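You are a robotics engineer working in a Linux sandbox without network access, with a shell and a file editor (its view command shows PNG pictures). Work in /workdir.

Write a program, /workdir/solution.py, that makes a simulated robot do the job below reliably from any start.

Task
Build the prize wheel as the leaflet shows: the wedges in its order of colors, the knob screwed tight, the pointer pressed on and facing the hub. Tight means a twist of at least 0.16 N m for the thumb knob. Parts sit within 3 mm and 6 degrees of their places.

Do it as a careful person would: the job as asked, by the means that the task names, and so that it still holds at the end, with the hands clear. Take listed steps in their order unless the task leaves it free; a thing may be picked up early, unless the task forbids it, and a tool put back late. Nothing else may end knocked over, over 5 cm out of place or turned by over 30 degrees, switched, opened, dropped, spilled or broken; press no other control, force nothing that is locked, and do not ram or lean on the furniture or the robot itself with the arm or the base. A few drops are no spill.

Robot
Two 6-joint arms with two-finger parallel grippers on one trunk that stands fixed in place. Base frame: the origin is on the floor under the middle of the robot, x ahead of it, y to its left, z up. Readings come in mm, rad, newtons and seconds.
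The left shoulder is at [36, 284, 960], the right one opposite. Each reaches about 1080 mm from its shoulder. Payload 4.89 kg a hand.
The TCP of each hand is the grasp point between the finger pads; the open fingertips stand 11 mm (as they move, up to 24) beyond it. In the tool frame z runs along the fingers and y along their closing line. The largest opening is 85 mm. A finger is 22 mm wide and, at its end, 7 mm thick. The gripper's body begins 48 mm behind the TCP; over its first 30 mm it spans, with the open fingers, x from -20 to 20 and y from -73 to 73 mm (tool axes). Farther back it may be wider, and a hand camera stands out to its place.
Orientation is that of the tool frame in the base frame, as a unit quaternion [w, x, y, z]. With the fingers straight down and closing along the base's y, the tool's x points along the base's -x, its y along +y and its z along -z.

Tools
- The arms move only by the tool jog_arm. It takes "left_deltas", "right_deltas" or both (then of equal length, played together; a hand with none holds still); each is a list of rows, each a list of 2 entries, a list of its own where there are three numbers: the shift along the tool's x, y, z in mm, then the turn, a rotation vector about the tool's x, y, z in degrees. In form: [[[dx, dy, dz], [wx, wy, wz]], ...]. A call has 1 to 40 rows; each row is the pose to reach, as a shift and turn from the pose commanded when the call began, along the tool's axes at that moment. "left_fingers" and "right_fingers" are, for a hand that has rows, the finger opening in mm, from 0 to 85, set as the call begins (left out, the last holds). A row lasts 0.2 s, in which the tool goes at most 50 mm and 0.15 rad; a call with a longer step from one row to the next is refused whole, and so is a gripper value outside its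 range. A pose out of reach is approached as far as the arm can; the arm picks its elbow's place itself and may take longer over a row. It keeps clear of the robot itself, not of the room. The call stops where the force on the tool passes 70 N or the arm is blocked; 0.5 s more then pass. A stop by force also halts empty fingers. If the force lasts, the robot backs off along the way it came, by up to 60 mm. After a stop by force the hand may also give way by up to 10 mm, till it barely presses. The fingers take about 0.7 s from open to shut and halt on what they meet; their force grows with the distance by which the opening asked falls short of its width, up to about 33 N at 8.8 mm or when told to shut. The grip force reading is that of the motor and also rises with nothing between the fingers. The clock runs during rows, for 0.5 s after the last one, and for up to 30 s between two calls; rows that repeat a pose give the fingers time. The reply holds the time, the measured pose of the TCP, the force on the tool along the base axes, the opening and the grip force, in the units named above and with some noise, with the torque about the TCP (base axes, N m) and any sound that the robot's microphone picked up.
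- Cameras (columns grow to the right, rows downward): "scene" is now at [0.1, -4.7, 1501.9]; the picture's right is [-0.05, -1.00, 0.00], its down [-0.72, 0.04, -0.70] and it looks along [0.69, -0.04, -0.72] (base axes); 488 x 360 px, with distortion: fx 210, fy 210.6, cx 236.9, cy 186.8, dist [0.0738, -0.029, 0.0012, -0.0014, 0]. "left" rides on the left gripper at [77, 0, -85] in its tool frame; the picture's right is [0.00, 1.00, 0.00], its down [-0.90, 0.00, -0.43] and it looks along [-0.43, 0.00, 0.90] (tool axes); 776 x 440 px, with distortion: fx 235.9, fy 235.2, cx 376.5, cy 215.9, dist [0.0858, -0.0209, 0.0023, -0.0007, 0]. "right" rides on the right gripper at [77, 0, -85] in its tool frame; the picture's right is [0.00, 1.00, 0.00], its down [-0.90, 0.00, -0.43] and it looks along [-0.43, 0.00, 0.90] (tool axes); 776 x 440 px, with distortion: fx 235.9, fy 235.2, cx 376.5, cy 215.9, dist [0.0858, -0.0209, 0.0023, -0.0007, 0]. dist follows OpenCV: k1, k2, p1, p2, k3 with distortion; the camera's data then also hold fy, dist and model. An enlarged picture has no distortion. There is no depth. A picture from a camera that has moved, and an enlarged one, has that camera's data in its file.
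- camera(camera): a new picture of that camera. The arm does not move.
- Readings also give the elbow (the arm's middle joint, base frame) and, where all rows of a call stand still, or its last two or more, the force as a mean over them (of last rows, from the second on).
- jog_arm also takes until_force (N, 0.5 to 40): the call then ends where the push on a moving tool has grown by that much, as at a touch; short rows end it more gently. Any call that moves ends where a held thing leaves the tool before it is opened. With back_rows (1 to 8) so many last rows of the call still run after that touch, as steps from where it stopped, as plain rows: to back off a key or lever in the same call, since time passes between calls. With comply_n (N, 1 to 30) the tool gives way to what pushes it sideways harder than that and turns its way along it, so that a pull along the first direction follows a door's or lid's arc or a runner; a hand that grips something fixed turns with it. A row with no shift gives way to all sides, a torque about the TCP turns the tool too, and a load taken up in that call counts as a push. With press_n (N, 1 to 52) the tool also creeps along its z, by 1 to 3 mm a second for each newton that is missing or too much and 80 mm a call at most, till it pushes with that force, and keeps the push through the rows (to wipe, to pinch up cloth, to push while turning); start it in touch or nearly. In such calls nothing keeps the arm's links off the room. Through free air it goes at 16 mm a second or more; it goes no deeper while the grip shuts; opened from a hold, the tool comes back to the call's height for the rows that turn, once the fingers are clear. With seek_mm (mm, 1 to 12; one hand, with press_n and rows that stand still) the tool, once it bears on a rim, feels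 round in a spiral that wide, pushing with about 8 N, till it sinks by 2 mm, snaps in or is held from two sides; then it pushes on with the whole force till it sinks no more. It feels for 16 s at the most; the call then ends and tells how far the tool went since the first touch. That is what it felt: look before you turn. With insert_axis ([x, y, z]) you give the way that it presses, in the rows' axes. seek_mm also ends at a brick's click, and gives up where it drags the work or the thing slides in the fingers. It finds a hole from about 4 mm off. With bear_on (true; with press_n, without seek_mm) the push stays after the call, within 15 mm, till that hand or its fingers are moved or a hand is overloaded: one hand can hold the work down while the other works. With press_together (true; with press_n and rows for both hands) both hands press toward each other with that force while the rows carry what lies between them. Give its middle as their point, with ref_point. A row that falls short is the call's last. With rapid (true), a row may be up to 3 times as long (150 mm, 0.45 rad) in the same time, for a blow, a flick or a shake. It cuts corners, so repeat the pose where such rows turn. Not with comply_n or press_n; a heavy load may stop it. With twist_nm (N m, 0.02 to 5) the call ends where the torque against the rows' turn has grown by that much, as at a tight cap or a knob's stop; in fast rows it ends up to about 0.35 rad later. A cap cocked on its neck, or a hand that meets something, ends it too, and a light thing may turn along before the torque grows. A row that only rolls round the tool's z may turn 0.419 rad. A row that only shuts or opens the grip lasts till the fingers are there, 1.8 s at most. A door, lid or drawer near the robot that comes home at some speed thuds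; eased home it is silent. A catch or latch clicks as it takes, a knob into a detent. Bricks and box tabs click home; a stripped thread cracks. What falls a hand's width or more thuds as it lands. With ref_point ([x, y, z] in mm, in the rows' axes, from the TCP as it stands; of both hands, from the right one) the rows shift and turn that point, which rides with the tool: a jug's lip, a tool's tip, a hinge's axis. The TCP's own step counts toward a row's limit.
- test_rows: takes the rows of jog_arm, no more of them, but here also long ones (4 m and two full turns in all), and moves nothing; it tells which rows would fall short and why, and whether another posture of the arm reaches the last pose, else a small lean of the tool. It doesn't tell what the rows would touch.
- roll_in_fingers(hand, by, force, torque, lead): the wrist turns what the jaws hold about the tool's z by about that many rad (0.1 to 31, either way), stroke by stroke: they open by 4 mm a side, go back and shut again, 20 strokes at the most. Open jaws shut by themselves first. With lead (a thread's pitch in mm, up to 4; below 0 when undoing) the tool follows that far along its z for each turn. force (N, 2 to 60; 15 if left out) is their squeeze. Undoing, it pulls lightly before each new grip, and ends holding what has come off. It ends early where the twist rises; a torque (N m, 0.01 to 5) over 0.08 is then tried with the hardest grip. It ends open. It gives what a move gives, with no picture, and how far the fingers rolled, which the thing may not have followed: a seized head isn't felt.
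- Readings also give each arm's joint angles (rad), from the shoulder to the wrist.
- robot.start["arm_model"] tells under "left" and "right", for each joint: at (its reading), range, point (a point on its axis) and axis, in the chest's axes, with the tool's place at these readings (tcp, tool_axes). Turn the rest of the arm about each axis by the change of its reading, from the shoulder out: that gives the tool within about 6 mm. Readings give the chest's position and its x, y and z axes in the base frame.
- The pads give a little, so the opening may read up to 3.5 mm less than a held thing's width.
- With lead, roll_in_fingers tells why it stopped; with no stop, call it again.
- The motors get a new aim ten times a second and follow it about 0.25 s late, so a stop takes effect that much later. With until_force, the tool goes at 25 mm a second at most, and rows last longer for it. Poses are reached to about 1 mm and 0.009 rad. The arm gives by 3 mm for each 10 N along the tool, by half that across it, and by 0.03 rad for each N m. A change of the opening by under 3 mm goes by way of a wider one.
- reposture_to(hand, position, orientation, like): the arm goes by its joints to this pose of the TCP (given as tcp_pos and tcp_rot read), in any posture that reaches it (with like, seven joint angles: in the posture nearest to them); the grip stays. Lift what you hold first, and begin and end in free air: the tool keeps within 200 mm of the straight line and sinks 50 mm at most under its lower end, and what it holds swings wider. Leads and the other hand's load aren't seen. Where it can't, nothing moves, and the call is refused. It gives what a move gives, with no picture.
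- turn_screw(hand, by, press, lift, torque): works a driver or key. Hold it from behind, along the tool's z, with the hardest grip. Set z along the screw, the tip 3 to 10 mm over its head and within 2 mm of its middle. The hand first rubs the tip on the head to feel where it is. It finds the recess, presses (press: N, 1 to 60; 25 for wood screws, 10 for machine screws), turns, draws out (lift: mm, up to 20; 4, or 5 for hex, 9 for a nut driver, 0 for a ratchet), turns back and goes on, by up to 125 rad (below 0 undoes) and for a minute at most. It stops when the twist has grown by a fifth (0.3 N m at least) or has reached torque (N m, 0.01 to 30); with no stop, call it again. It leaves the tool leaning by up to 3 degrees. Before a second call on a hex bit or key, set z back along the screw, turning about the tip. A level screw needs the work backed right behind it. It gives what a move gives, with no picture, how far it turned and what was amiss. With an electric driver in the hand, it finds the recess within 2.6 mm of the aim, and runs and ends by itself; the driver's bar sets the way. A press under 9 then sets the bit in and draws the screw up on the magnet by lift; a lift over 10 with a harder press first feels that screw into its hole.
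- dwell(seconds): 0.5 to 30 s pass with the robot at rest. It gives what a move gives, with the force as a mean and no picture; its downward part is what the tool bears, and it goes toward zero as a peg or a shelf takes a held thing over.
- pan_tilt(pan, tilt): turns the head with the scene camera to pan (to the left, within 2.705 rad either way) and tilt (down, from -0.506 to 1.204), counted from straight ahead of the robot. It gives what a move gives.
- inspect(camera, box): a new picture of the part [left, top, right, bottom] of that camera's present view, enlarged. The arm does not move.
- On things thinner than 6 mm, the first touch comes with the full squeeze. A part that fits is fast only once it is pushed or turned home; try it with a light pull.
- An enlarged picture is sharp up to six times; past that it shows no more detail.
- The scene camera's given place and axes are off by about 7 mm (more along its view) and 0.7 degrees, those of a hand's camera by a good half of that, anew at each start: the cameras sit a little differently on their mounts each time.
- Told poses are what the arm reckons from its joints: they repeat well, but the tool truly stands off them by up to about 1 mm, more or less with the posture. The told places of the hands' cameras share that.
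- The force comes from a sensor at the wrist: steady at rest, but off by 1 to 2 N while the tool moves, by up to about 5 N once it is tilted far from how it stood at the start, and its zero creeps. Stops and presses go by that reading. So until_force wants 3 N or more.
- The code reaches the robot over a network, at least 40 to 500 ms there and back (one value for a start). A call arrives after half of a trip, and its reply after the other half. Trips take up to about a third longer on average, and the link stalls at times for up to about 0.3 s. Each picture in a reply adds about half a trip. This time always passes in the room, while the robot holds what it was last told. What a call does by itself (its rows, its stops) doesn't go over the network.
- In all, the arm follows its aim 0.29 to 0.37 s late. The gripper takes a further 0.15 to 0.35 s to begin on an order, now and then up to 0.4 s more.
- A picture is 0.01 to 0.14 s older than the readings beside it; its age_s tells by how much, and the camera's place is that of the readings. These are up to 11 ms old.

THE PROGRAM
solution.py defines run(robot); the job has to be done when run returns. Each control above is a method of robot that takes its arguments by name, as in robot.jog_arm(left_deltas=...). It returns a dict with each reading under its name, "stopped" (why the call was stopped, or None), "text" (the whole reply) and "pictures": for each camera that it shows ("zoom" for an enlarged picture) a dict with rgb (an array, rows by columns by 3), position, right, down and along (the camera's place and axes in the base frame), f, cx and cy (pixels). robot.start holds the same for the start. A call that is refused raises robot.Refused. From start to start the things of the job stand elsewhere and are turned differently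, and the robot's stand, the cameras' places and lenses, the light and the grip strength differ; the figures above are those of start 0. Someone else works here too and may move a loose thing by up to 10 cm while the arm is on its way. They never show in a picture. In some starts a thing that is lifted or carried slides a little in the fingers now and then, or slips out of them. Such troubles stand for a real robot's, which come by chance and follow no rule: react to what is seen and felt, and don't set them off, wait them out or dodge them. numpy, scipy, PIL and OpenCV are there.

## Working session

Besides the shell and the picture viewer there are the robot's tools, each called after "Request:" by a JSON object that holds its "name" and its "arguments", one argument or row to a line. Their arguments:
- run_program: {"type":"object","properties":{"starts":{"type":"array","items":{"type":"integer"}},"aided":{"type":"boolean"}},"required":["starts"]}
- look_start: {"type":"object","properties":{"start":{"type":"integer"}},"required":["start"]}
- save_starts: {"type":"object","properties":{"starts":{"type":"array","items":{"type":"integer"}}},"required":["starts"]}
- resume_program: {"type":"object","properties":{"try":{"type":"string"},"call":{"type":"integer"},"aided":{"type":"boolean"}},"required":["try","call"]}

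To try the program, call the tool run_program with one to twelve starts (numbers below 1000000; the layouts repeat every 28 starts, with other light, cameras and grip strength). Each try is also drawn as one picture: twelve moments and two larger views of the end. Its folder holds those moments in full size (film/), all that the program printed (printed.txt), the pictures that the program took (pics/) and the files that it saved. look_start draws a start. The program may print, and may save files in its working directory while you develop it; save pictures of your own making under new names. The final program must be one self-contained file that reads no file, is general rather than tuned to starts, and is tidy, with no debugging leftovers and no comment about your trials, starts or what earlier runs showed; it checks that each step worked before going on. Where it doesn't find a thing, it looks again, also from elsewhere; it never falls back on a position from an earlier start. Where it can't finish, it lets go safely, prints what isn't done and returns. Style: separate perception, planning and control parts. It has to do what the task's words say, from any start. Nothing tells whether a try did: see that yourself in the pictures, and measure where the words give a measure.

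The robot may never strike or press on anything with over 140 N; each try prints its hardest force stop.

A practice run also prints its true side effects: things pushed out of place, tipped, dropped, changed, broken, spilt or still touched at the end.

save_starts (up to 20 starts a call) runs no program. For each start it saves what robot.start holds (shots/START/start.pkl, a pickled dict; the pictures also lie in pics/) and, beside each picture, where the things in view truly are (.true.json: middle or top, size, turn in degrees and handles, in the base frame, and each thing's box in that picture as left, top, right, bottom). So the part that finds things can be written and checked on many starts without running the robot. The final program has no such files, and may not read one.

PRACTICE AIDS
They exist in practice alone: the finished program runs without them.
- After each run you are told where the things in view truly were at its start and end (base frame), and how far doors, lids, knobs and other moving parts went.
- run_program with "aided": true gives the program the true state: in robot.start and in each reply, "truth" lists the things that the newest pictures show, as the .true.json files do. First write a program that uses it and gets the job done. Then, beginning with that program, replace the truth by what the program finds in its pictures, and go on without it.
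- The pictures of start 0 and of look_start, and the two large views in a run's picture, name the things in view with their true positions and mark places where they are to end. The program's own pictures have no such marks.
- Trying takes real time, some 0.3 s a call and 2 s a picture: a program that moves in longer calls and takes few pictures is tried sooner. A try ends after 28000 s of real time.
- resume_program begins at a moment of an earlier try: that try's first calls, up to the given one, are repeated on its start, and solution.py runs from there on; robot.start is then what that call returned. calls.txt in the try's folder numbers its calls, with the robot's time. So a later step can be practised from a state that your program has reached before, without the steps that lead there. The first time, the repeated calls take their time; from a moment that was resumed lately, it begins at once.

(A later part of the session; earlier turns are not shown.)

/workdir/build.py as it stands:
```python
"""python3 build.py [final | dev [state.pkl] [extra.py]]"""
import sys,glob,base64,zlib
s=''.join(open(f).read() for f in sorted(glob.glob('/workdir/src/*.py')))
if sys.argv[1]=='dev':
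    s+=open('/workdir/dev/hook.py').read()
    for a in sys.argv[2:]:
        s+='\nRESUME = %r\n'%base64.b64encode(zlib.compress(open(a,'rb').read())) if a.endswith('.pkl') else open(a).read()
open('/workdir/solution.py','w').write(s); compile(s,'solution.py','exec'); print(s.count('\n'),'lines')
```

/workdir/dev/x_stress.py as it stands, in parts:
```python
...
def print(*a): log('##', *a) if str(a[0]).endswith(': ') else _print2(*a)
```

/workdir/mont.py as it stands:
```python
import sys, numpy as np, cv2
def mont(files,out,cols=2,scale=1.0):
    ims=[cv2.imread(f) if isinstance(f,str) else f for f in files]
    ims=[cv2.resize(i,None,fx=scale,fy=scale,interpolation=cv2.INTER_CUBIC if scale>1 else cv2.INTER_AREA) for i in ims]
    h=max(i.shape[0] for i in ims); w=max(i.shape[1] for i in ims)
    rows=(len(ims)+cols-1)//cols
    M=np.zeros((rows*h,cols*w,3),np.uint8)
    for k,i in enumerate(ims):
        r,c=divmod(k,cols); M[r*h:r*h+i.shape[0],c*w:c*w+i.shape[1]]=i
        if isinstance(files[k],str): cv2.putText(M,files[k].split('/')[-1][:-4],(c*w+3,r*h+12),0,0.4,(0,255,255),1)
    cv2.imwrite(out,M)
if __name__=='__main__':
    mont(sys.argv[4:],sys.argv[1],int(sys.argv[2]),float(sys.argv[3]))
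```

```bash
cd /workdir && python3 build.py final && python3 dev/lint.py && cp solution.py dev/solution_024.py && rm -rf dev/src_v4 && cp -r src dev/src_v4
```

```text
2110 lines
0 long lines of 2110
```

Request:
{"name": "run_program", "arguments": {
  "starts": [2824,2825,2826,2827,2828,2829,2830,2831,2832,2833,2834,2835]
}}

```text
start 2824: the program ran to its end; ended at 1010 s after 445 calls; force stops 0; side effects: none; picture: runs/024_start2824/film.png
truly, at the start (base frame, mm): wheel stand middle [844.0, 126.0, 778.0], turned -93.0 degrees; glide collar middle [690.0, 303.0, 745.0], turned 89.0 degrees; ribbed disc middle [917.0, 415.0, 754.0], turned 72.0 degrees; red wedge middle [873.0, -201.0, 753.0], turned -144.0 degrees; white wedge middle [722.0, -82.0, 753.0], turned -102.0 degrees; blue wedge middle [1002.0, -227.0, 753.0], turned -113.0 degrees; yellow wedge middle [729.0, -331.0, 753.0], turned -119.0 degrees; purple wedge middle [873.0, -95.0, 753.0], turned -1.0 degrees; green wedge middle [992.0, -92.0, 753.0], turned -77.0 degrees; black wedge middle [708.0, -229.0, 753.0], turned -4.0 degrees; orange wedge middle [838.0, -376.0, 753.0], turned -80.0 degrees; hub cover middle [725.0, 408.0, 749.0], turned -52.0 degrees; thumb knob middle [692.0, 185.0, 753.0], turned 40.0 degrees; arrow pointer middle [753.0, 537.0, 766.0], turned 80.0 degrees
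truly, at the end (base frame, mm): wheel stand middle [844.0, 127.0, 778.0], turned -93.0 degrees; glide collar middle [845.0, 146.0, 765.0], turned 19.0 degrees; ribbed disc middle [845.0, 147.0, 784.0], turned 43.0 degrees; red wedge middle [843.0, 88.0, 789.0], turned -92.0 degrees; white wedge middle [885.0, 103.0, 789.0], turned -47.0 degrees; blue wedge middle [903.0, 144.0, 789.0], turned -2.0 degrees; yellow wedge middle [888.0, 186.0, 789.0], turned 43.0 degrees; purple wedge middle [847.0, 205.0, 789.0], turned 88.0 degrees; green wedge middle [806.0, 189.0, 789.0], turned 133.0 degrees; black wedge middle [787.0, 148.0, 789.0], turned 178.0 degrees; orange wedge middle [802.0, 107.0, 789.0], turned -137.0 degrees; hub cover middle [845.0, 147.0, 794.0], turned -70.0 degrees; thumb knob middle [845.0, 147.0, 818.0], turned 43.0 degrees; arrow pointer middle [840.0, 40.0, 786.0], turned -93.0 degrees
Leaflet, clockwise: yellow wedge, blue wedge, white wedge, red wedge, orange wedge, black wedge, green wedge, purple wedge
Trouble with the collar: the collar is not where it was
Fitted: collar
Fitted: disc
Fitted: yellow wedge
Fitted: blue wedge
Trouble with the white wedge: the fingers don't hold it
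Fitted: white wedge
Fitted: red wedge
Fitted: orange wedge
Fitted: black wedge
Fitted: green wedge
Fitted: purple wedge
Fitted: hub cover
The knob took a twist of 0.54 N m
Fitted: knob
Fitted: pointer
The prize wheel is complete.

start 2825: the program ran to its end; ended at 767 s after 388 calls; force stops 0; side effects: none; picture: runs/024_start2825/film.png
truly, at the start (base frame, mm): wheel stand middle [834.0, -23.0, 778.0], turned -7.0 degrees; glide collar middle [640.0, 113.0, 745.0], turned -96.0 degrees; ribbed disc middle [906.0, 354.0, 754.0], turned -150.0 degrees; red wedge middle [771.0, -212.0, 753.0], turned -108.0 degrees; white wedge middle [672.0, -195.0, 753.0], turned 180.0 degrees; blue wedge middle [909.0, -274.0, 753.0], turned -38.0 degrees; yellow wedge middle [651.0, -510.0, 753.0], turned 106.0 degrees; purple wedge middle [966.0, -395.0, 753.0], turned 47.0 degrees; green wedge middle [630.0, 0.0, 753.0], turned -53.0 degrees; black wedge middle [664.0, -302.0, 753.0], turned 7.0 degrees; orange wedge middle [764.0, -414.0, 753.0], turned 105.0 degrees; hub cover middle [635.0, 320.0, 749.0], turned 92.0 degrees; thumb knob middle [698.0, 189.0, 753.0], turned 117.0 degrees; arrow pointer middle [678.0, 464.0, 766.0], turned 34.0 degrees
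truly, at the end (base frame, mm): wheel stand middle [834.0, -23.0, 778.0], turned -7.0 degrees; glide collar middle [815.0, -21.0, 765.0], turned -97.0 degrees; ribbed disc middle [814.0, -21.0, 784.0], turned 173.0 degrees; red wedge middle [873.0, -29.0, 789.0], turned -8.0 degrees; white wedge middle [860.0, 15.0, 789.0], turned 37.0 degrees; blue wedge middle [822.0, 36.0, 789.0], turned 83.0 degrees; yellow wedge middle [779.0, 25.0, 789.0], turned 127.0 degrees; purple wedge middle [757.0, -14.0, 789.0], turned 173.0 degrees; green wedge middle [767.0, -57.0, 789.0], turned -143.0 degrees; black wedge middle [807.0, -78.0, 789.0], turned -97.0 degrees; orange wedge middle [850.0, -68.0, 789.0], turned -53.0 degrees; hub cover middle [814.0, -21.0, 794.0], turned 62.0 degrees; thumb knob middle [814.0, -21.0, 818.0], turned 83.0 degrees; arrow pointer middle [920.0, -34.0, 786.0], turned -7.0 degrees
Leaflet, clockwise: yellow wedge, blue wedge, white wedge, red wedge, orange wedge, black wedge, green wedge, purple wedge
Fitted: collar
Fitted: disc
Fitted: yellow wedge
Fitted: blue wedge
Fitted: white wedge
Fitted: red wedge
Fitted: orange wedge
Fitted: black wedge
Fitted: green wedge
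Fitted: purple wedge
Fitted: hub cover
The knob took a twist of 0.41 N m
Fitted: knob
Fitted: pointer
The prize wheel is complete.

start 2826: the program ran to its end; ended at 992 s after 410 calls; force stops 0; side effects: none; picture: runs/024_start2826/film.png
truly, at the start (base frame, mm): wheel stand middle [839.0, 1.0, 778.0], turned -101.0 degrees; glide collar middle [767.0, 232.0, 745.0], turned 81.0 degrees; ribbed disc middle [938.0, 276.0, 754.0], turned -81.0 degrees; red wedge middle [1073.0, -262.0, 753.0], turned -101.0 degrees; white wedge middle [737.0, -255.0, 753.0], turned -78.0 degrees; blue wedge middle [962.0, -414.0, 753.0], turned 56.0 degrees; yellow wedge middle [849.0, -484.0, 753.0], turned -92.0 degrees; purple wedge middle [863.0, -200.0, 753.0], turned 2.0 degrees; green wedge middle [1044.0, -160.0, 753.0], turned -168.0 degrees; black wedge middle [803.0, -368.0, 753.0], turned 114.0 degrees; orange wedge middle [968.0, -266.0, 753.0], turned -13.0 degrees; hub cover middle [918.0, 499.0, 749.0], turned 94.0 degrees; thumb knob middle [705.0, 208.0, 753.0], turned 177.0 degrees; arrow pointer middle [753.0, 442.0, 766.0], turned 24.0 degrees
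truly, at the end (base frame, mm): wheel stand middle [838.0, 2.0, 778.0], turned -101.0 degrees; glide collar middle [842.0, 21.0, 765.0], turned 74.0 degrees; ribbed disc middle [842.0, 21.0, 784.0], turned -107.0 degrees; red wedge middle [825.0, -34.0, 789.0], turned -107.0 degrees; white wedge middle [869.0, -31.0, 789.0], turned -62.0 degrees; blue wedge middle [898.0, 4.0, 789.0], turned -17.0 degrees; yellow wedge middle [894.0, 48.0, 789.0], turned 28.0 degrees; purple wedge middle [859.0, 77.0, 789.0], turned 73.0 degrees; green wedge middle [814.0, 73.0, 789.0], turned 118.0 degrees; black wedge middle [786.0, 38.0, 789.0], turned 163.0 degrees; orange wedge middle [790.0, -6.0, 789.0], turned -152.0 degrees; hub cover middle [842.0, 21.0, 794.0], turned 50.0 degrees; thumb knob middle [842.0, 21.0, 818.0], turned 170.0 degrees; arrow pointer middle [822.0, -84.0, 786.0], turned -101.0 degrees
Leaflet, clockwise: yellow wedge, blue wedge, white wedge, red wedge, orange wedge, black wedge, green wedge, purple wedge
Fitted: collar
Fitted: disc
Trouble with the yellow wedge: the yellow wedge is not where it was
Fitted: yellow wedge
Fitted: blue wedge
Fitted: white wedge
Trouble with the red wedge: the fingers don't hold it
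Fitted: red wedge
Fitted: orange wedge
Fitted: black wedge
Fitted: green wedge
Fitted: purple wedge
The black wedge needs a closer look
Fitted: black wedge
Fitted: hub cover
The knob took a twist of 0.45 N m
Fitted: knob
Fitted: pointer
The prize wheel is complete.

start 2827: the program ran to its end; ended at 1002 s after 445 calls; force stops 0; side effects: none; picture: runs/024_start2827/film.png
truly, at the start (base frame, mm): wheel stand middle [865.0, 72.0, 778.0], turned -7.0 degrees; glide collar middle [748.0, 564.0, 745.0], turned -155.0 degrees; ribbed disc middle [981.0, 445.0, 754.0], turned 171.0 degrees; red wedge middle [883.0, -241.0, 753.0], turned 17.0 degrees; white wedge middle [768.0, -136.0, 753.0], turned 143.0 degrees; blue wedge middle [1078.0, -315.0, 753.0], turned 75.0 degrees; yellow wedge middle [799.0, -357.0, 753.0], turned -82.0 degrees; purple wedge middle [874.0, -123.0, 753.0], turned 2.0 degrees; green wedge middle [1020.0, -191.0, 753.0], turned -98.0 degrees; black wedge middle [749.0, -249.0, 753.0], turned -11.0 degrees; orange wedge middle [919.0, -413.0, 753.0], turned 6.0 degrees; hub cover middle [756.0, 334.0, 749.0], turned 4.0 degrees; thumb knob middle [794.0, 441.0, 753.0], turned 32.0 degrees; arrow pointer middle [948.0, 276.0, 766.0], turned -160.0 degrees
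truly, at the end (base frame, mm): wheel stand middle [865.0, 73.0, 778.0], turned -7.0 degrees; glide collar middle [845.0, 75.0, 765.0], turned -154.0 degrees; ribbed disc middle [845.0, 75.0, 784.0], turned -112.0 degrees; red wedge middle [867.0, 130.0, 789.0], turned 69.0 degrees; white wedge middle [822.0, 129.0, 789.0], turned 113.0 degrees; blue wedge middle [791.0, 98.0, 789.0], turned 159.0 degrees; yellow wedge middle [791.0, 52.0, 789.0], turned -156.0 degrees; purple wedge middle [823.0, 21.0, 789.0], turned -111.0 degrees; green wedge middle [868.0, 22.0, 789.0], turned -67.0 degrees; black wedge middle [900.0, 53.0, 789.0], turned -22.0 degrees; orange wedge middle [899.0, 99.0, 789.0], turned 23.0 degrees; hub cover middle [845.0, 75.0, 794.0], turned -3.0 degrees; thumb knob middle [845.0, 75.0, 818.0], turned -8.0 degrees; arrow pointer middle [951.0, 61.0, 786.0], turned -7.0 degrees
Leaflet, clockwise: yellow wedge, blue wedge, white wedge, red wedge, orange wedge, black wedge, green wedge, purple wedge
Fitted: collar
Fitted: disc
Fitted: yellow wedge
Trouble with the blue wedge: it has shifted too far in the fingers
Fitted: blue wedge
Fitted: white wedge
Fitted: red wedge
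Fitted: orange wedge
Fitted: black wedge
Fitted: green wedge
Fitted: purple wedge
Fitted: hub cover
The knob took a twist of 0.39 N m
Fitted: knob
Fitted: pointer
The prize wheel is complete.

start 2828: the program ran to its end; ended at 771 s after 386 calls; force stops 0; side effects: none; picture: runs/024_start2828/film.png
truly, at the start (base frame, mm): wheel stand middle [756.0, -58.0, 778.0], turned -87.0 degrees; glide collar middle [572.0, -61.0, 745.0], turned 168.0 degrees; ribbed disc middle [779.0, 229.0, 754.0], turned -91.0 degrees; red wedge middle [733.0, -395.0, 753.0], turned 3.0 degrees; white wedge middle [583.0, -232.0, 753.0], turned -179.0 degrees; blue wedge middle [854.0, -386.0, 753.0], turned 100.0 degrees; yellow wedge middle [612.0, -478.0, 753.0], turned 8.0 degrees; purple wedge middle [722.0, -260.0, 753.0], turned 19.0 degrees; green wedge middle [844.0, -263.0, 753.0], turned 153.0 degrees; black wedge middle [630.0, -386.0, 753.0], turned 1.0 degrees; orange wedge middle [840.0, -559.0, 753.0], turned 52.0 degrees; hub cover middle [711.0, 428.0, 749.0], turned 4.0 degrees; thumb knob middle [644.0, 448.0, 753.0], turned -105.0 degrees; arrow pointer middle [583.0, 182.0, 766.0], turned 7.0 degrees
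truly, at the end (base frame, mm): wheel stand middle [756.0, -58.0, 778.0], turned -87.0 degrees; glide collar middle [756.0, -37.0, 765.0], turned 161.0 degrees; ribbed disc middle [755.0, -37.0, 784.0], turned -132.0 degrees; red wedge middle [758.0, -96.0, 789.0], turned -87.0 degrees; white wedge middle [799.0, -76.0, 789.0], turned -42.0 degrees; blue wedge middle [814.0, -35.0, 789.0], turned 3.0 degrees; yellow wedge middle [795.0, 6.0, 789.0], turned 48.0 degrees; purple wedge middle [752.0, 21.0, 789.0], turned 93.0 degrees; green wedge middle [712.0, 2.0, 789.0], turned 138.0 degrees; black wedge middle [697.0, -40.0, 789.0], turned -177.0 degrees; orange wedge middle [717.0, -80.0, 789.0], turned -132.0 degrees; hub cover middle [756.0, -37.0, 794.0], turned -31.0 degrees; thumb knob middle [755.0, -38.0, 818.0], turned -132.0 degrees; arrow pointer middle [761.0, -144.0, 786.0], turned -87.0 degrees
Leaflet, clockwise: yellow wedge, blue wedge, white wedge, red wedge, orange wedge, black wedge, green wedge, purple wedge
Fitted: collar
Fitted: disc
Fitted: yellow wedge
Fitted: blue wedge
Fitted: white wedge
Fitted: red wedge
Fitted: orange wedge
Fitted: black wedge
Fitted: green wedge
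Fitted: purple wedge
Fitted: hub cover
The knob took a twist of 0.48 N m
Fitted: knob
Fitted: pointer
The prize wheel is complete.

start 2829: the program ran to its end; ended at 1023 s after 490 calls; force stops 0; side effects: none; picture: runs/024_start2829/film.png
truly, at the start (base frame, mm): wheel stand middle [745.0, 44.0, 778.0], turned -90.0 degrees; glide collar middle [583.0, 224.0, 745.0], turned -92.0 degrees; ribbed disc middle [809.0, 363.0, 754.0], turned 106.0 degrees; red wedge middle [836.0, -426.0, 753.0], turned 55.0 degrees; white wedge middle [553.0, -38.0, 753.0], turned 51.0 degrees; blue wedge middle [584.0, -436.0, 753.0], turned 93.0 degrees; yellow wedge middle [622.0, -286.0, 753.0], turned -171.0 degrees; purple wedge middle [960.0, -140.0, 753.0], turned 9.0 degrees; green wedge middle [918.0, -251.0, 753.0], turned 25.0 degrees; black wedge middle [784.0, -238.0, 753.0], turned 53.0 degrees; orange wedge middle [658.0, -183.0, 753.0], turned -167.0 degrees; hub cover middle [606.0, 439.0, 749.0], turned 47.0 degrees; thumb knob middle [624.0, 520.0, 753.0], turned 155.0 degrees; arrow pointer middle [641.0, 322.0, 766.0], turned 126.0 degrees
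truly, at the end (base frame, mm): wheel stand middle [745.0, 43.0, 778.0], turned -91.0 degrees; glide collar middle [746.0, 63.0, 765.0], turned -180.0 degrees; ribbed disc middle [746.0, 63.0, 784.0], turned 86.0 degrees; red wedge middle [742.0, 5.0, 789.0], turned -94.0 degrees; white wedge middle [785.0, 19.0, 789.0], turned -48.0 degrees; blue wedge middle [804.0, 59.0, 789.0], turned -4.0 degrees; yellow wedge middle [790.0, 102.0, 789.0], turned 42.0 degrees; purple wedge middle [750.0, 122.0, 789.0], turned 86.0 degrees; green wedge middle [708.0, 107.0, 789.0], turned 132.0 degrees; black wedge middle [687.0, 67.0, 789.0], turned 176.0 degrees; orange wedge middle [702.0, 25.0, 789.0], turned -139.0 degrees; hub cover middle [746.0, 63.0, 794.0], turned 28.0 degrees; thumb knob middle [746.0, 63.0, 818.0], turned 91.0 degrees; arrow pointer middle [745.0, -44.0, 786.0], turned -91.0 degrees
Leaflet, clockwise: yellow wedge, blue wedge, white wedge, red wedge, orange wedge, black wedge, green wedge, purple wedge
Trouble with the collar: the fingers don't hold it
Fitted: collar
Fitted: disc
Fitted: yellow wedge
Fitted: blue wedge
Trouble with the white wedge: the fingers don't hold it
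Fitted: white wedge
Fitted: red wedge
Trouble with the orange wedge: the fingers don't hold it
Fitted: orange wedge
Fitted: black wedge
Fitted: green wedge
Fitted: purple wedge
The black wedge needs a closer look
Fitted: black wedge
Fitted: hub cover
The knob took a twist of 0.40 N m
Fitted: knob
Trouble with the pointer: the fingers don't hold it
Fitted: pointer
The prize wheel is complete.

start 2830: the program ran to its end; ended at 752 s after 402 calls; force stops 0; side effects: none; picture: runs/024_start2830/film.png
truly, at the start (base frame, mm): wheel stand middle [785.0, -79.0, 778.0], turned -5.0 degrees; glide collar middle [703.0, 293.0, 745.0], turned -137.0 degrees; ribbed disc middle [893.0, 219.0, 754.0], turned -71.0 degrees; red wedge middle [673.0, -387.0, 753.0], turned 52.0 degrees; white wedge middle [826.0, -292.0, 753.0], turned -149.0 degrees; blue wedge middle [1059.0, -397.0, 753.0], turned -150.0 degrees; yellow wedge middle [941.0, -305.0, 753.0], turned 97.0 degrees; purple wedge middle [987.0, -169.0, 753.0], turned -103.0 degrees; green wedge middle [1041.0, -519.0, 753.0], turned -107.0 degrees; black wedge middle [899.0, -426.0, 753.0], turned 2.0 degrees; orange wedge middle [745.0, -619.0, 753.0], turned 102.0 degrees; hub cover middle [696.0, 124.0, 749.0], turned 56.0 degrees; thumb knob middle [813.0, 385.0, 753.0], turned -57.0 degrees; arrow pointer middle [718.0, 405.0, 766.0], turned 90.0 degrees
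truly, at the end (base frame, mm): wheel stand middle [785.0, -78.0, 778.0], turned -5.0 degrees; glide collar middle [764.0, -77.0, 765.0], turned -155.0 degrees; ribbed disc middle [765.0, -77.0, 784.0], turned -94.0 degrees; red wedge middle [824.0, -81.0, 789.0], turned -4.0 degrees; white wedge middle [809.0, -38.0, 789.0], turned 41.0 degrees; blue wedge middle [769.0, -19.0, 789.0], turned 86.0 degrees; yellow wedge middle [727.0, -33.0, 789.0], turned 131.0 degrees; purple wedge middle [706.0, -73.0, 789.0], turned 176.0 degrees; green wedge middle [720.0, -115.0, 789.0], turned -139.0 degrees; black wedge middle [761.0, -136.0, 789.0], turned -94.0 degrees; orange wedge middle [803.0, -121.0, 789.0], turned -49.0 degrees; hub cover middle [765.0, -77.0, 794.0], turned 29.0 degrees; thumb knob middle [765.0, -77.0, 818.0], turned -95.0 degrees; arrow pointer middle [871.0, -86.0, 786.0], turned -5.0 degrees
Leaflet, clockwise: yellow wedge, blue wedge, white wedge, red wedge, orange wedge, black wedge, green wedge, purple wedge
Fitted: collar
Fitted: disc
Fitted: yellow wedge
Fitted: blue wedge
Fitted: white wedge
Fitted: red wedge
Fitted: orange wedge
Fitted: black wedge
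Fitted: green wedge
Fitted: purple wedge
Fitted: hub cover
The knob took a twist of 0.43 N m
Fitted: knob
Fitted: pointer
The prize wheel is complete.

start 2831: the program ran to its end; ended at 750 s after 409 calls; force stops 0; side effects: none; picture: runs/024_start2831/film.png
truly, at the start (base frame, mm): wheel stand middle [887.0, -89.0, 778.0], turned -89.0 degrees; glide collar middle [712.0, -48.0, 745.0], turned -92.0 degrees; ribbed disc middle [887.0, 185.0, 754.0], turned -74.0 degrees; red wedge middle [824.0, -384.0, 753.0], turned 10.0 degrees; white wedge middle [698.0, -140.0, 753.0], turned 177.0 degrees; blue wedge middle [1038.0, -443.0, 753.0], turned 157.0 degrees; yellow wedge middle [701.0, -525.0, 753.0], turned -49.0 degrees; purple wedge middle [777.0, -288.0, 753.0], turned -174.0 degrees; green wedge middle [952.0, -292.0, 753.0], turned -161.0 degrees; black wedge middle [712.0, -413.0, 753.0], turned -8.0 degrees; orange wedge middle [848.0, -540.0, 753.0], turned -31.0 degrees; hub cover middle [697.0, 37.0, 749.0], turned 179.0 degrees; thumb knob middle [813.0, 386.0, 753.0], turned 42.0 degrees; arrow pointer middle [695.0, 158.0, 766.0], turned 146.0 degrees
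truly, at the end (base frame, mm): wheel stand middle [886.0, -90.0, 778.0], turned -89.0 degrees; glide collar middle [886.0, -69.0, 765.0], turned -96.0 degrees; ribbed disc middle [885.0, -69.0, 784.0], turned -87.0 degrees; red wedge middle [888.0, -128.0, 789.0], turned -87.0 degrees; white wedge middle [929.0, -109.0, 789.0], turned -42.0 degrees; blue wedge middle [943.0, -66.0, 789.0], turned 3.0 degrees; yellow wedge middle [924.0, -25.0, 789.0], turned 48.0 degrees; purple wedge middle [882.0, -11.0, 789.0], turned 93.0 degrees; green wedge middle [841.0, -31.0, 789.0], turned 139.0 degrees; black wedge middle [827.0, -73.0, 789.0], turned -176.0 degrees; orange wedge middle [846.0, -113.0, 789.0], turned -132.0 degrees; hub cover middle [886.0, -69.0, 794.0], turned 175.0 degrees; thumb knob middle [886.0, -70.0, 818.0], turned 2.0 degrees; arrow pointer middle [889.0, -177.0, 786.0], turned -89.0 degrees
Leaflet, clockwise: yellow wedge, blue wedge, white wedge, red wedge, orange wedge, black wedge, green wedge, purple wedge
Fitted: collar
Fitted: disc
Fitted: yellow wedge
Fitted: blue wedge
Fitted: white wedge
Fitted: red wedge
Fitted: orange wedge
Fitted: black wedge
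Fitted: green wedge
Fitted: purple wedge
Fitted: hub cover
The knob took a twist of 0.38 N m
Fitted: knob
Fitted: pointer
The prize wheel is complete.

start 2832: the program ran to its end; ended at 739 s after 394 calls; force stops 0; side effects: none; picture: runs/024_start2832/film.png
truly, at the start (base frame, mm): wheel stand middle [797.0, 14.0, 778.0], turned -91.0 degrees; glide collar middle [630.0, 48.0, 745.0], turned 5.0 degrees; ribbed disc middle [895.0, 308.0, 754.0], turned 104.0 degrees; red wedge middle [784.0, -292.0, 753.0], turned 0.0 degrees; white wedge middle [669.0, -194.0, 753.0], turned 160.0 degrees; blue wedge middle [882.0, -292.0, 753.0], turned -86.0 degrees; yellow wedge middle [731.0, -425.0, 753.0], turned -111.0 degrees; purple wedge middle [770.0, -172.0, 753.0], turned -2.0 degrees; green wedge middle [915.0, -173.0, 753.0], turned 81.0 degrees; black wedge middle [676.0, -321.0, 753.0], turned -5.0 degrees; orange wedge middle [907.0, -401.0, 753.0], turned 83.0 degrees; hub cover middle [690.0, 309.0, 749.0], turned 93.0 degrees; thumb knob middle [676.0, 397.0, 753.0], turned -11.0 degrees; arrow pointer middle [730.0, 527.0, 766.0], turned -155.0 degrees
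truly, at the end (base frame, mm): wheel stand middle [797.0, 14.0, 778.0], turned -91.0 degrees; glide collar middle [798.0, 35.0, 765.0], turned 12.0 degrees; ribbed disc middle [798.0, 34.0, 784.0], turned 89.0 degrees; red wedge middle [797.0, -24.0, 789.0], turned -91.0 degrees; white wedge middle [839.0, -8.0, 789.0], turned -46.0 degrees; blue wedge middle [856.0, 33.0, 789.0], turned 0.0 degrees; yellow wedge middle [840.0, 75.0, 789.0], turned 44.0 degrees; purple wedge middle [799.0, 92.0, 789.0], turned 89.0 degrees; green wedge middle [757.0, 76.0, 789.0], turned 134.0 degrees; black wedge middle [740.0, 35.0, 789.0], turned 179.0 degrees; orange wedge middle [755.0, -7.0, 789.0], turned -136.0 degrees; hub cover middle [798.0, 34.0, 794.0], turned 71.0 degrees; thumb knob middle [798.0, 34.0, 818.0], turned -46.0 degrees; arrow pointer middle [796.0, -73.0, 786.0], turned -90.0 degrees
Leaflet, clockwise: yellow wedge, blue wedge, white wedge, red wedge, orange wedge, black wedge, green wedge, purple wedge
Fitted: collar
Fitted: disc
Fitted: yellow wedge
Fitted: blue wedge
Fitted: white wedge
Fitted: red wedge
Fitted: orange wedge
Fitted: black wedge
Fitted: green wedge
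Fitted: purple wedge
The black wedge needs a closer look
Fitted: black wedge
Fitted: hub cover
The knob took a twist of 0.46 N m
Fitted: knob
Fitted: pointer
The prize wheel is complete.

start 2833: the program ran to its end; ended at 799 s after 398 calls; force stops 0; side effects: none; picture: runs/024_start2833/film.png
truly, at the start (base frame, mm): wheel stand middle [793.0, -12.0, 778.0], turned 2.0 degrees; glide collar middle [600.0, -90.0, 745.0], turned -9.0 degrees; ribbed disc middle [814.0, 283.0, 754.0], turned 7.0 degrees; red wedge middle [731.0, -341.0, 753.0], turned 3.0 degrees; white wedge middle [602.0, -198.0, 753.0], turned 113.0 degrees; blue wedge middle [983.0, -345.0, 753.0], turned 125.0 degrees; yellow wedge middle [609.0, -521.0, 753.0], turned 18.0 degrees; purple wedge middle [757.0, -175.0, 753.0], turned 0.0 degrees; green wedge middle [895.0, -185.0, 753.0], turned 99.0 degrees; black wedge middle [616.0, -346.0, 753.0], turned -35.0 degrees; orange wedge middle [851.0, -349.0, 753.0], turned 7.0 degrees; hub cover middle [631.0, 208.0, 749.0], turned 8.0 degrees; thumb knob middle [573.0, 57.0, 753.0], turned -26.0 degrees; arrow pointer middle [645.0, 416.0, 766.0], turned -103.0 degrees
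truly, at the end (base frame, mm): wheel stand middle [792.0, -11.0, 778.0], turned 2.0 degrees; glide collar middle [772.0, -11.0, 765.0], turned -12.0 degrees; ribbed disc middle [772.0, -11.0, 784.0], turned 1.0 degrees; red wedge middle [831.0, -11.0, 789.0], turned 1.0 degrees; white wedge middle [813.0, 31.0, 789.0], turned 46.0 degrees; blue wedge middle [772.0, 47.0, 789.0], turned 90.0 degrees; yellow wedge middle [731.0, 29.0, 789.0], turned 136.0 degrees; purple wedge middle [714.0, -13.0, 789.0], turned -179.0 degrees; green wedge middle [732.0, -52.0, 789.0], turned -134.0 degrees; black wedge middle [773.0, -70.0, 789.0], turned -90.0 degrees; orange wedge middle [814.0, -52.0, 789.0], turned -44.0 degrees; hub cover middle [772.0, -11.0, 794.0], turned -14.0 degrees; thumb knob middle [772.0, -11.0, 818.0], turned -43.0 degrees; arrow pointer middle [879.0, -8.0, 786.0], turned 1.0 degrees
Trouble with the kit: the left camera's views disagree
Leaflet, clockwise: yellow wedge, blue wedge, white wedge, red wedge, orange wedge, black wedge, green wedge, purple wedge
Fitted: collar
Fitted: disc
Fitted: yellow wedge
Fitted: blue wedge
Fitted: white wedge
Fitted: red wedge
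Fitted: orange wedge
Fitted: black wedge
Fitted: green wedge
Fitted: purple wedge
Fitted: hub cover
The knob took a twist of 0.77 N m
Fitted: knob
Fitted: pointer
The prize wheel is complete.

start 2834: the program ran to its end; ended at 959 s after 463 calls; force stops 0; side effects: none; picture: runs/024_start2834/film.png
truly, at the start (base frame, mm): wheel stand middle [879.0, 120.0, 778.0], turned 92.0 degrees; glide collar middle [708.0, 102.0, 745.0], turned 0.0 degrees; ribbed disc middle [880.0, 380.0, 754.0], turned -80.0 degrees; red wedge middle [1019.0, -328.0, 753.0], turned -37.0 degrees; white wedge middle [688.0, -102.0, 753.0], turned -176.0 degrees; blue wedge middle [1030.0, -201.0, 753.0], turned -9.0 degrees; yellow wedge middle [817.0, -347.0, 753.0], turned -146.0 degrees; purple wedge middle [694.0, 0.0, 753.0], turned -168.0 degrees; green wedge middle [968.0, -98.0, 753.0], turned 162.0 degrees; black wedge middle [699.0, -230.0, 753.0], turned -8.0 degrees; orange wedge middle [840.0, -89.0, 753.0], turned 135.0 degrees; hub cover middle [863.0, 563.0, 749.0], turned -35.0 degrees; thumb knob middle [708.0, 394.0, 753.0], turned 156.0 degrees; arrow pointer middle [781.0, 543.0, 766.0], turned -91.0 degrees
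truly, at the end (base frame, mm): wheel stand middle [876.0, 121.0, 778.0], turned 92.0 degrees; glide collar middle [877.0, 100.0, 765.0], turned 10.0 degrees; ribbed disc middle [878.0, 101.0, 784.0], turned -87.0 degrees; red wedge middle [875.0, 159.0, 789.0], turned 93.0 degrees; white wedge middle [834.0, 140.0, 789.0], turned 138.0 degrees; blue wedge middle [820.0, 98.0, 789.0], turned -177.0 degrees; yellow wedge middle [839.0, 58.0, 789.0], turned -133.0 degrees; purple wedge middle [880.0, 42.0, 789.0], turned -88.0 degrees; green wedge middle [921.0, 61.0, 789.0], turned -42.0 degrees; black wedge middle [936.0, 103.0, 789.0], turned 2.0 degrees; orange wedge middle [916.0, 143.0, 789.0], turned 48.0 degrees; hub cover middle [878.0, 101.0, 794.0], turned -59.0 degrees; thumb knob middle [877.0, 101.0, 818.0], turned 138.0 degrees; arrow pointer middle [873.0, 208.0, 786.0], turned 92.0 degrees
Leaflet, clockwise: yellow wedge, blue wedge, white wedge, red wedge, orange wedge, black wedge, green wedge, purple wedge
Fitted: collar
Fitted: disc
Fitted: yellow wedge
Fitted: blue wedge
Fitted: white wedge
Fitted: red wedge
Fitted: orange wedge
Fitted: black wedge
Fitted: green wedge
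Trouble with the purple wedge: the fingers don't hold it
Fitted: purple wedge
Fitted: hub cover
The knob took a twist of 0.54 N m
Fitted: knob
Fitted: pointer
The prize wheel is complete.

start 2835: the program ran to its end; ended at 736 s after 391 calls; force stops 0; side effects: none; picture: runs/024_start2835/film.png
truly, at the start (base frame, mm): wheel stand middle [863.0, -47.0, 778.0], turned -88.0 degrees; glide collar middle [702.0, -64.0, 745.0], turned -32.0 degrees; ribbed disc middle [882.0, 223.0, 754.0], turned -75.0 degrees; red wedge middle [835.0, -397.0, 753.0], turned -180.0 degrees; white wedge middle [694.0, -252.0, 753.0], turned -178.0 degrees; blue wedge middle [1051.0, -286.0, 753.0], turned 68.0 degrees; yellow wedge middle [699.0, -466.0, 753.0], turned 175.0 degrees; purple wedge middle [829.0, -279.0, 753.0], turned 71.0 degrees; green wedge middle [939.0, -290.0, 753.0], turned -21.0 degrees; black wedge middle [707.0, -354.0, 753.0], turned 10.0 degrees; orange wedge middle [878.0, -531.0, 753.0], turned -9.0 degrees; hub cover middle [685.0, 84.0, 749.0], turned 3.0 degrees; thumb knob middle [919.0, 387.0, 753.0], turned 45.0 degrees; arrow pointer middle [691.0, 318.0, 766.0], turned -169.0 degrees
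truly, at the end (base frame, mm): wheel stand middle [864.0, -47.0, 778.0], turned -88.0 degrees; glide collar middle [863.0, -27.0, 765.0], turned -39.0 degrees; ribbed disc middle [863.0, -27.0, 784.0], turned -88.0 degrees; red wedge middle [865.0, -86.0, 789.0], turned -88.0 degrees; white wedge middle [906.0, -67.0, 789.0], turned -43.0 degrees; blue wedge middle [921.0, -25.0, 789.0], turned 2.0 degrees; yellow wedge middle [903.0, 16.0, 789.0], turned 47.0 degrees; purple wedge middle [861.0, 31.0, 789.0], turned 92.0 degrees; green wedge middle [820.0, 12.0, 789.0], turned 137.0 degrees; black wedge middle [806.0, -29.0, 789.0], turned -178.0 degrees; orange wedge middle [824.0, -70.0, 789.0], turned -133.0 degrees; hub cover middle [864.0, -27.0, 794.0], turned -5.0 degrees; thumb knob middle [864.0, -27.0, 818.0], turned 1.0 degrees; arrow pointer middle [867.0, -134.0, 786.0], turned -89.0 degrees
Leaflet, clockwise: yellow wedge, blue wedge, white wedge, red wedge, orange wedge, black wedge, green wedge, purple wedge
Fitted: collar
Fitted: disc
Fitted: yellow wedge
Fitted: blue wedge
Fitted: white wedge
Fitted: red wedge
Fitted: orange wedge
Fitted: black wedge
Fitted: green wedge
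Fitted: purple wedge
Fitted: hub cover
The knob took a twist of 0.49 N m
Fitted: knob
Fitted: pointer
The prize wheel is complete.
```

```bash
cd /workdir && python3 - <<'EOF'
import cv2,numpy as np,glob,os
fs=[f for f in sorted(glob.glob('runs/024_start2827/pics/*_zoom.png')) if 72<=int(os.path.basename(f)[:3])<=200]
print(len(fs))
ims=[]
for f in fs[:56]:
    im=cv2.resize(cv2.imread(f),(220,125),interpolation=cv2.INTER_AREA); cv2.putText(im,os.path.basename(f)[:3],(4,16),0,.55,(0,255,255),2); ims.append(im)
ims+=[np.zeros_like(ims[0])]*(-len(ims)%7)
cv2.imwrite('/tmp/m.png',np.vstack([np.hstack(ims[i:i+7]) for i in range(0,len(ims),7)]))
EOF
```

```text
43
```

View /tmp/m.png

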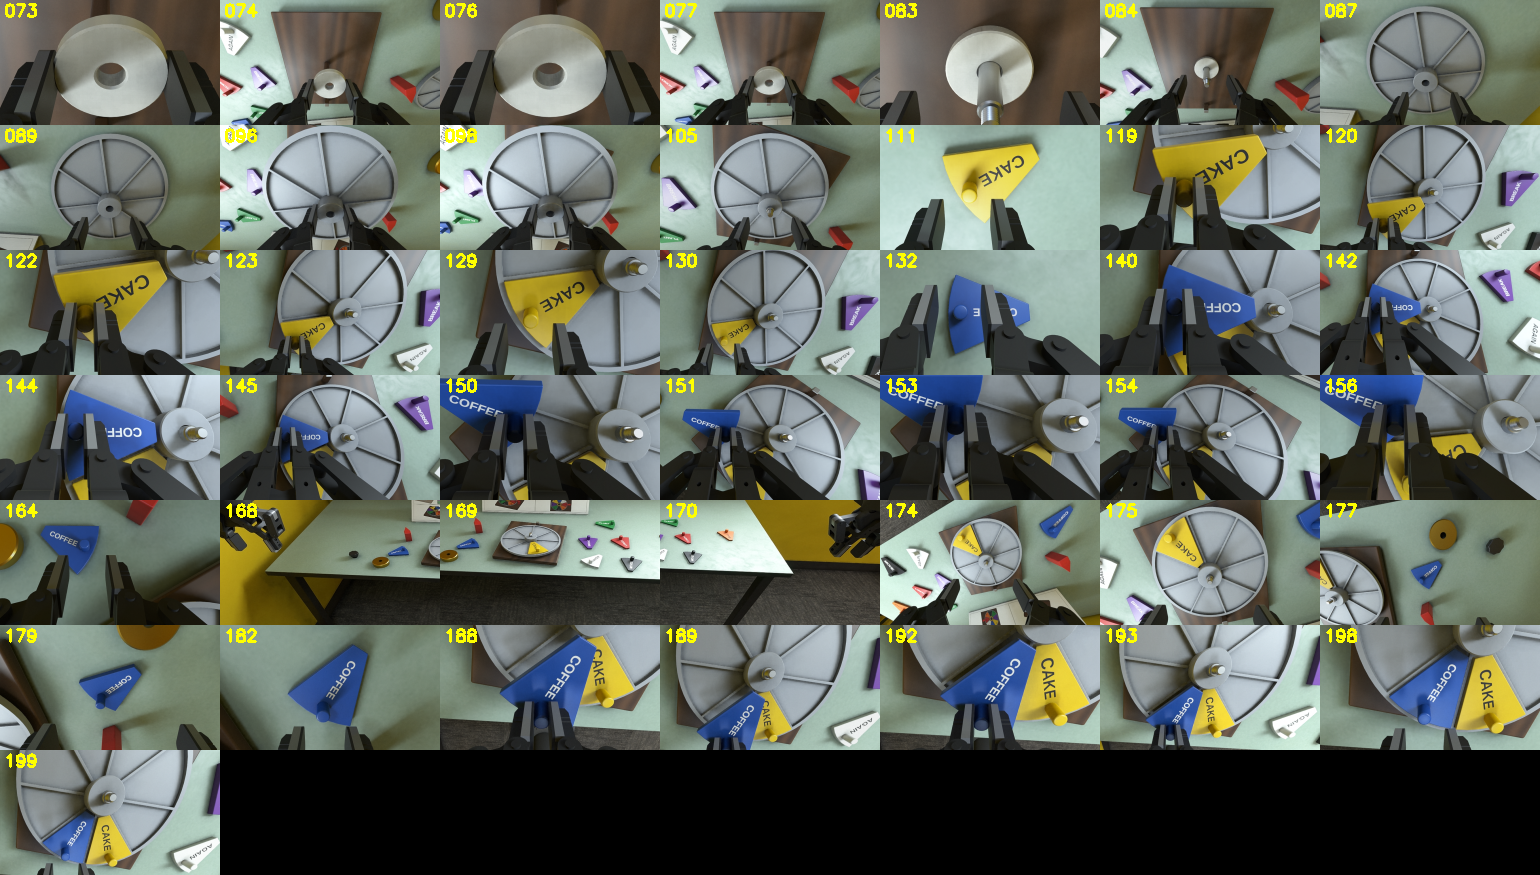

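View /workdir/runs/024_start2827/film.png

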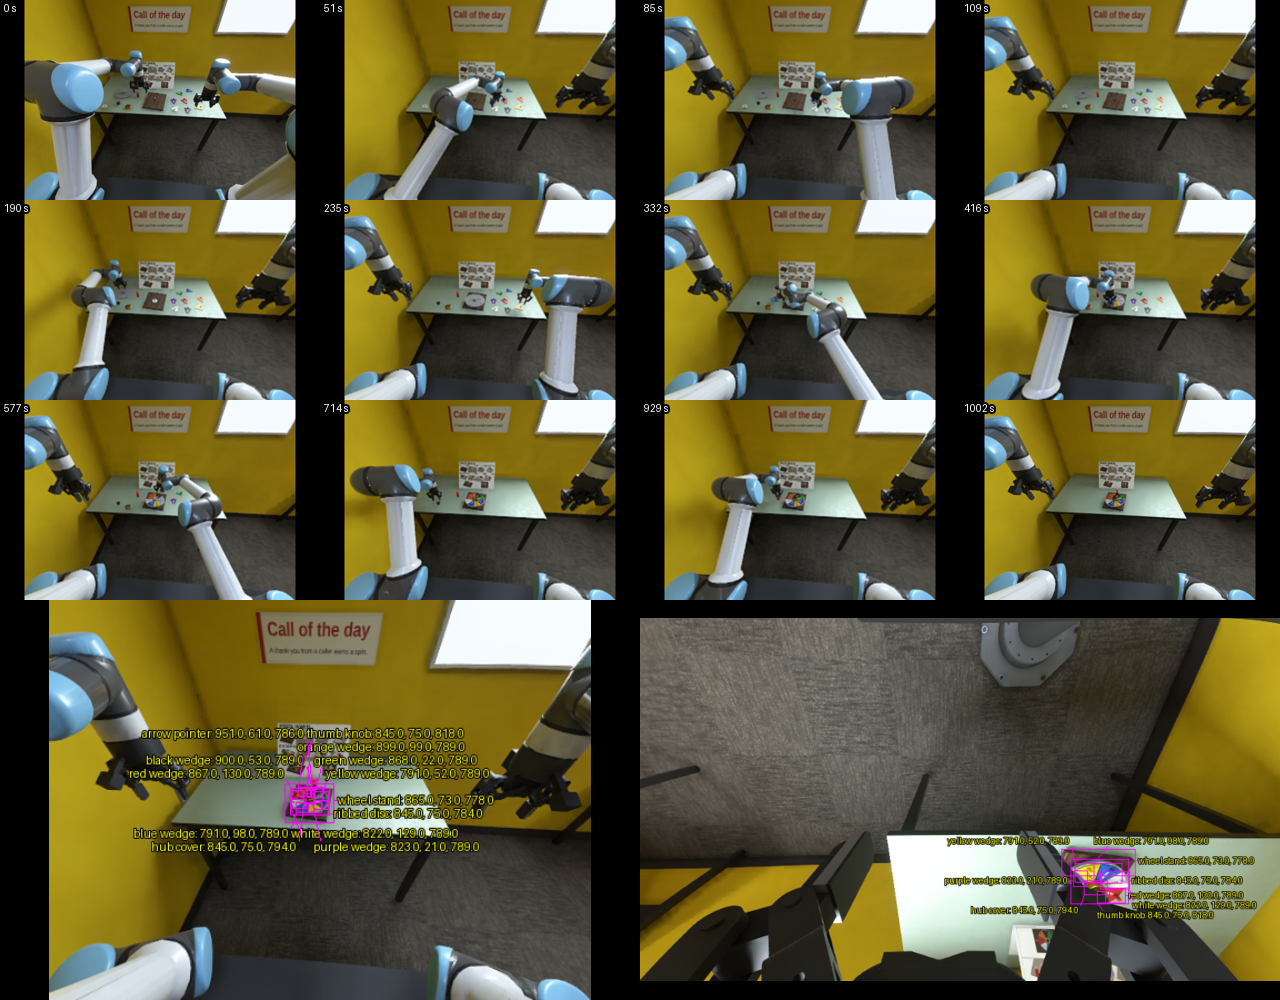

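```bash
cd /workdir && P=runs/024_start2827/pics; python3 mont.py /tmp/m.png 3 0.66 $P/144_zoom.png $P/145_zoom.png $P/150_zoom.png $P/151_zoom.png $P/154_zoom.png $P/156_zoom.png; python3 - <<'EOF'
import glob,os
d='/workdir/runs/024_start2827'
L=[l.split() for l in open(d+'/calls.txt')]
ns=[int(l[0]) for l in L if 'inspect' in l]; fs=sorted(glob.glob(d+'/pics/*_zoom.png'))
F={n:os.path.basename(f)[:3] for n,f in zip(ns,fs)}
print(' | '.join('%s %s %s'%(l[0],l[1],F.get(int(l[0]),'jog')) for l in L if l[0].isdigit() and 98<=int(l[0])<=135))
EOF
```

```text
98 262.1 123 | 99 264.1 jog | 100 266.4 jog | 101 268.2 jog | 102 271.1 jog | 103 271.6 129 | 104 272.5 130 | 105 279.9 jog | 106 280.3 132 | 107 282.6 jog | 108 284.9 jog | 109 286.5 jog | 110 288.3 jog | 111 295.6 jog | 112 297.3 jog | 113 297.8 140 | 114 298.5 142 | 115 301.4 jog | 116 301.8 144 | 117 302.6 145 | 118 308.4 jog | 119 313.9 jog | 120 315.7 jog | 121 316.2 150 | 122 316.9 151 | 123 319.2 jog | 124 319.6 153 | 125 320.4 154 | 126 324.8 jog | 127 325.3 156 | 128 330.0 jog | 129 331.6 jog | 130 333.8 jog | 131 335.5 jog | 132 338.3 jog | 133 340.4 jog | 134 340.9 164 | 135 347.5 jog
```

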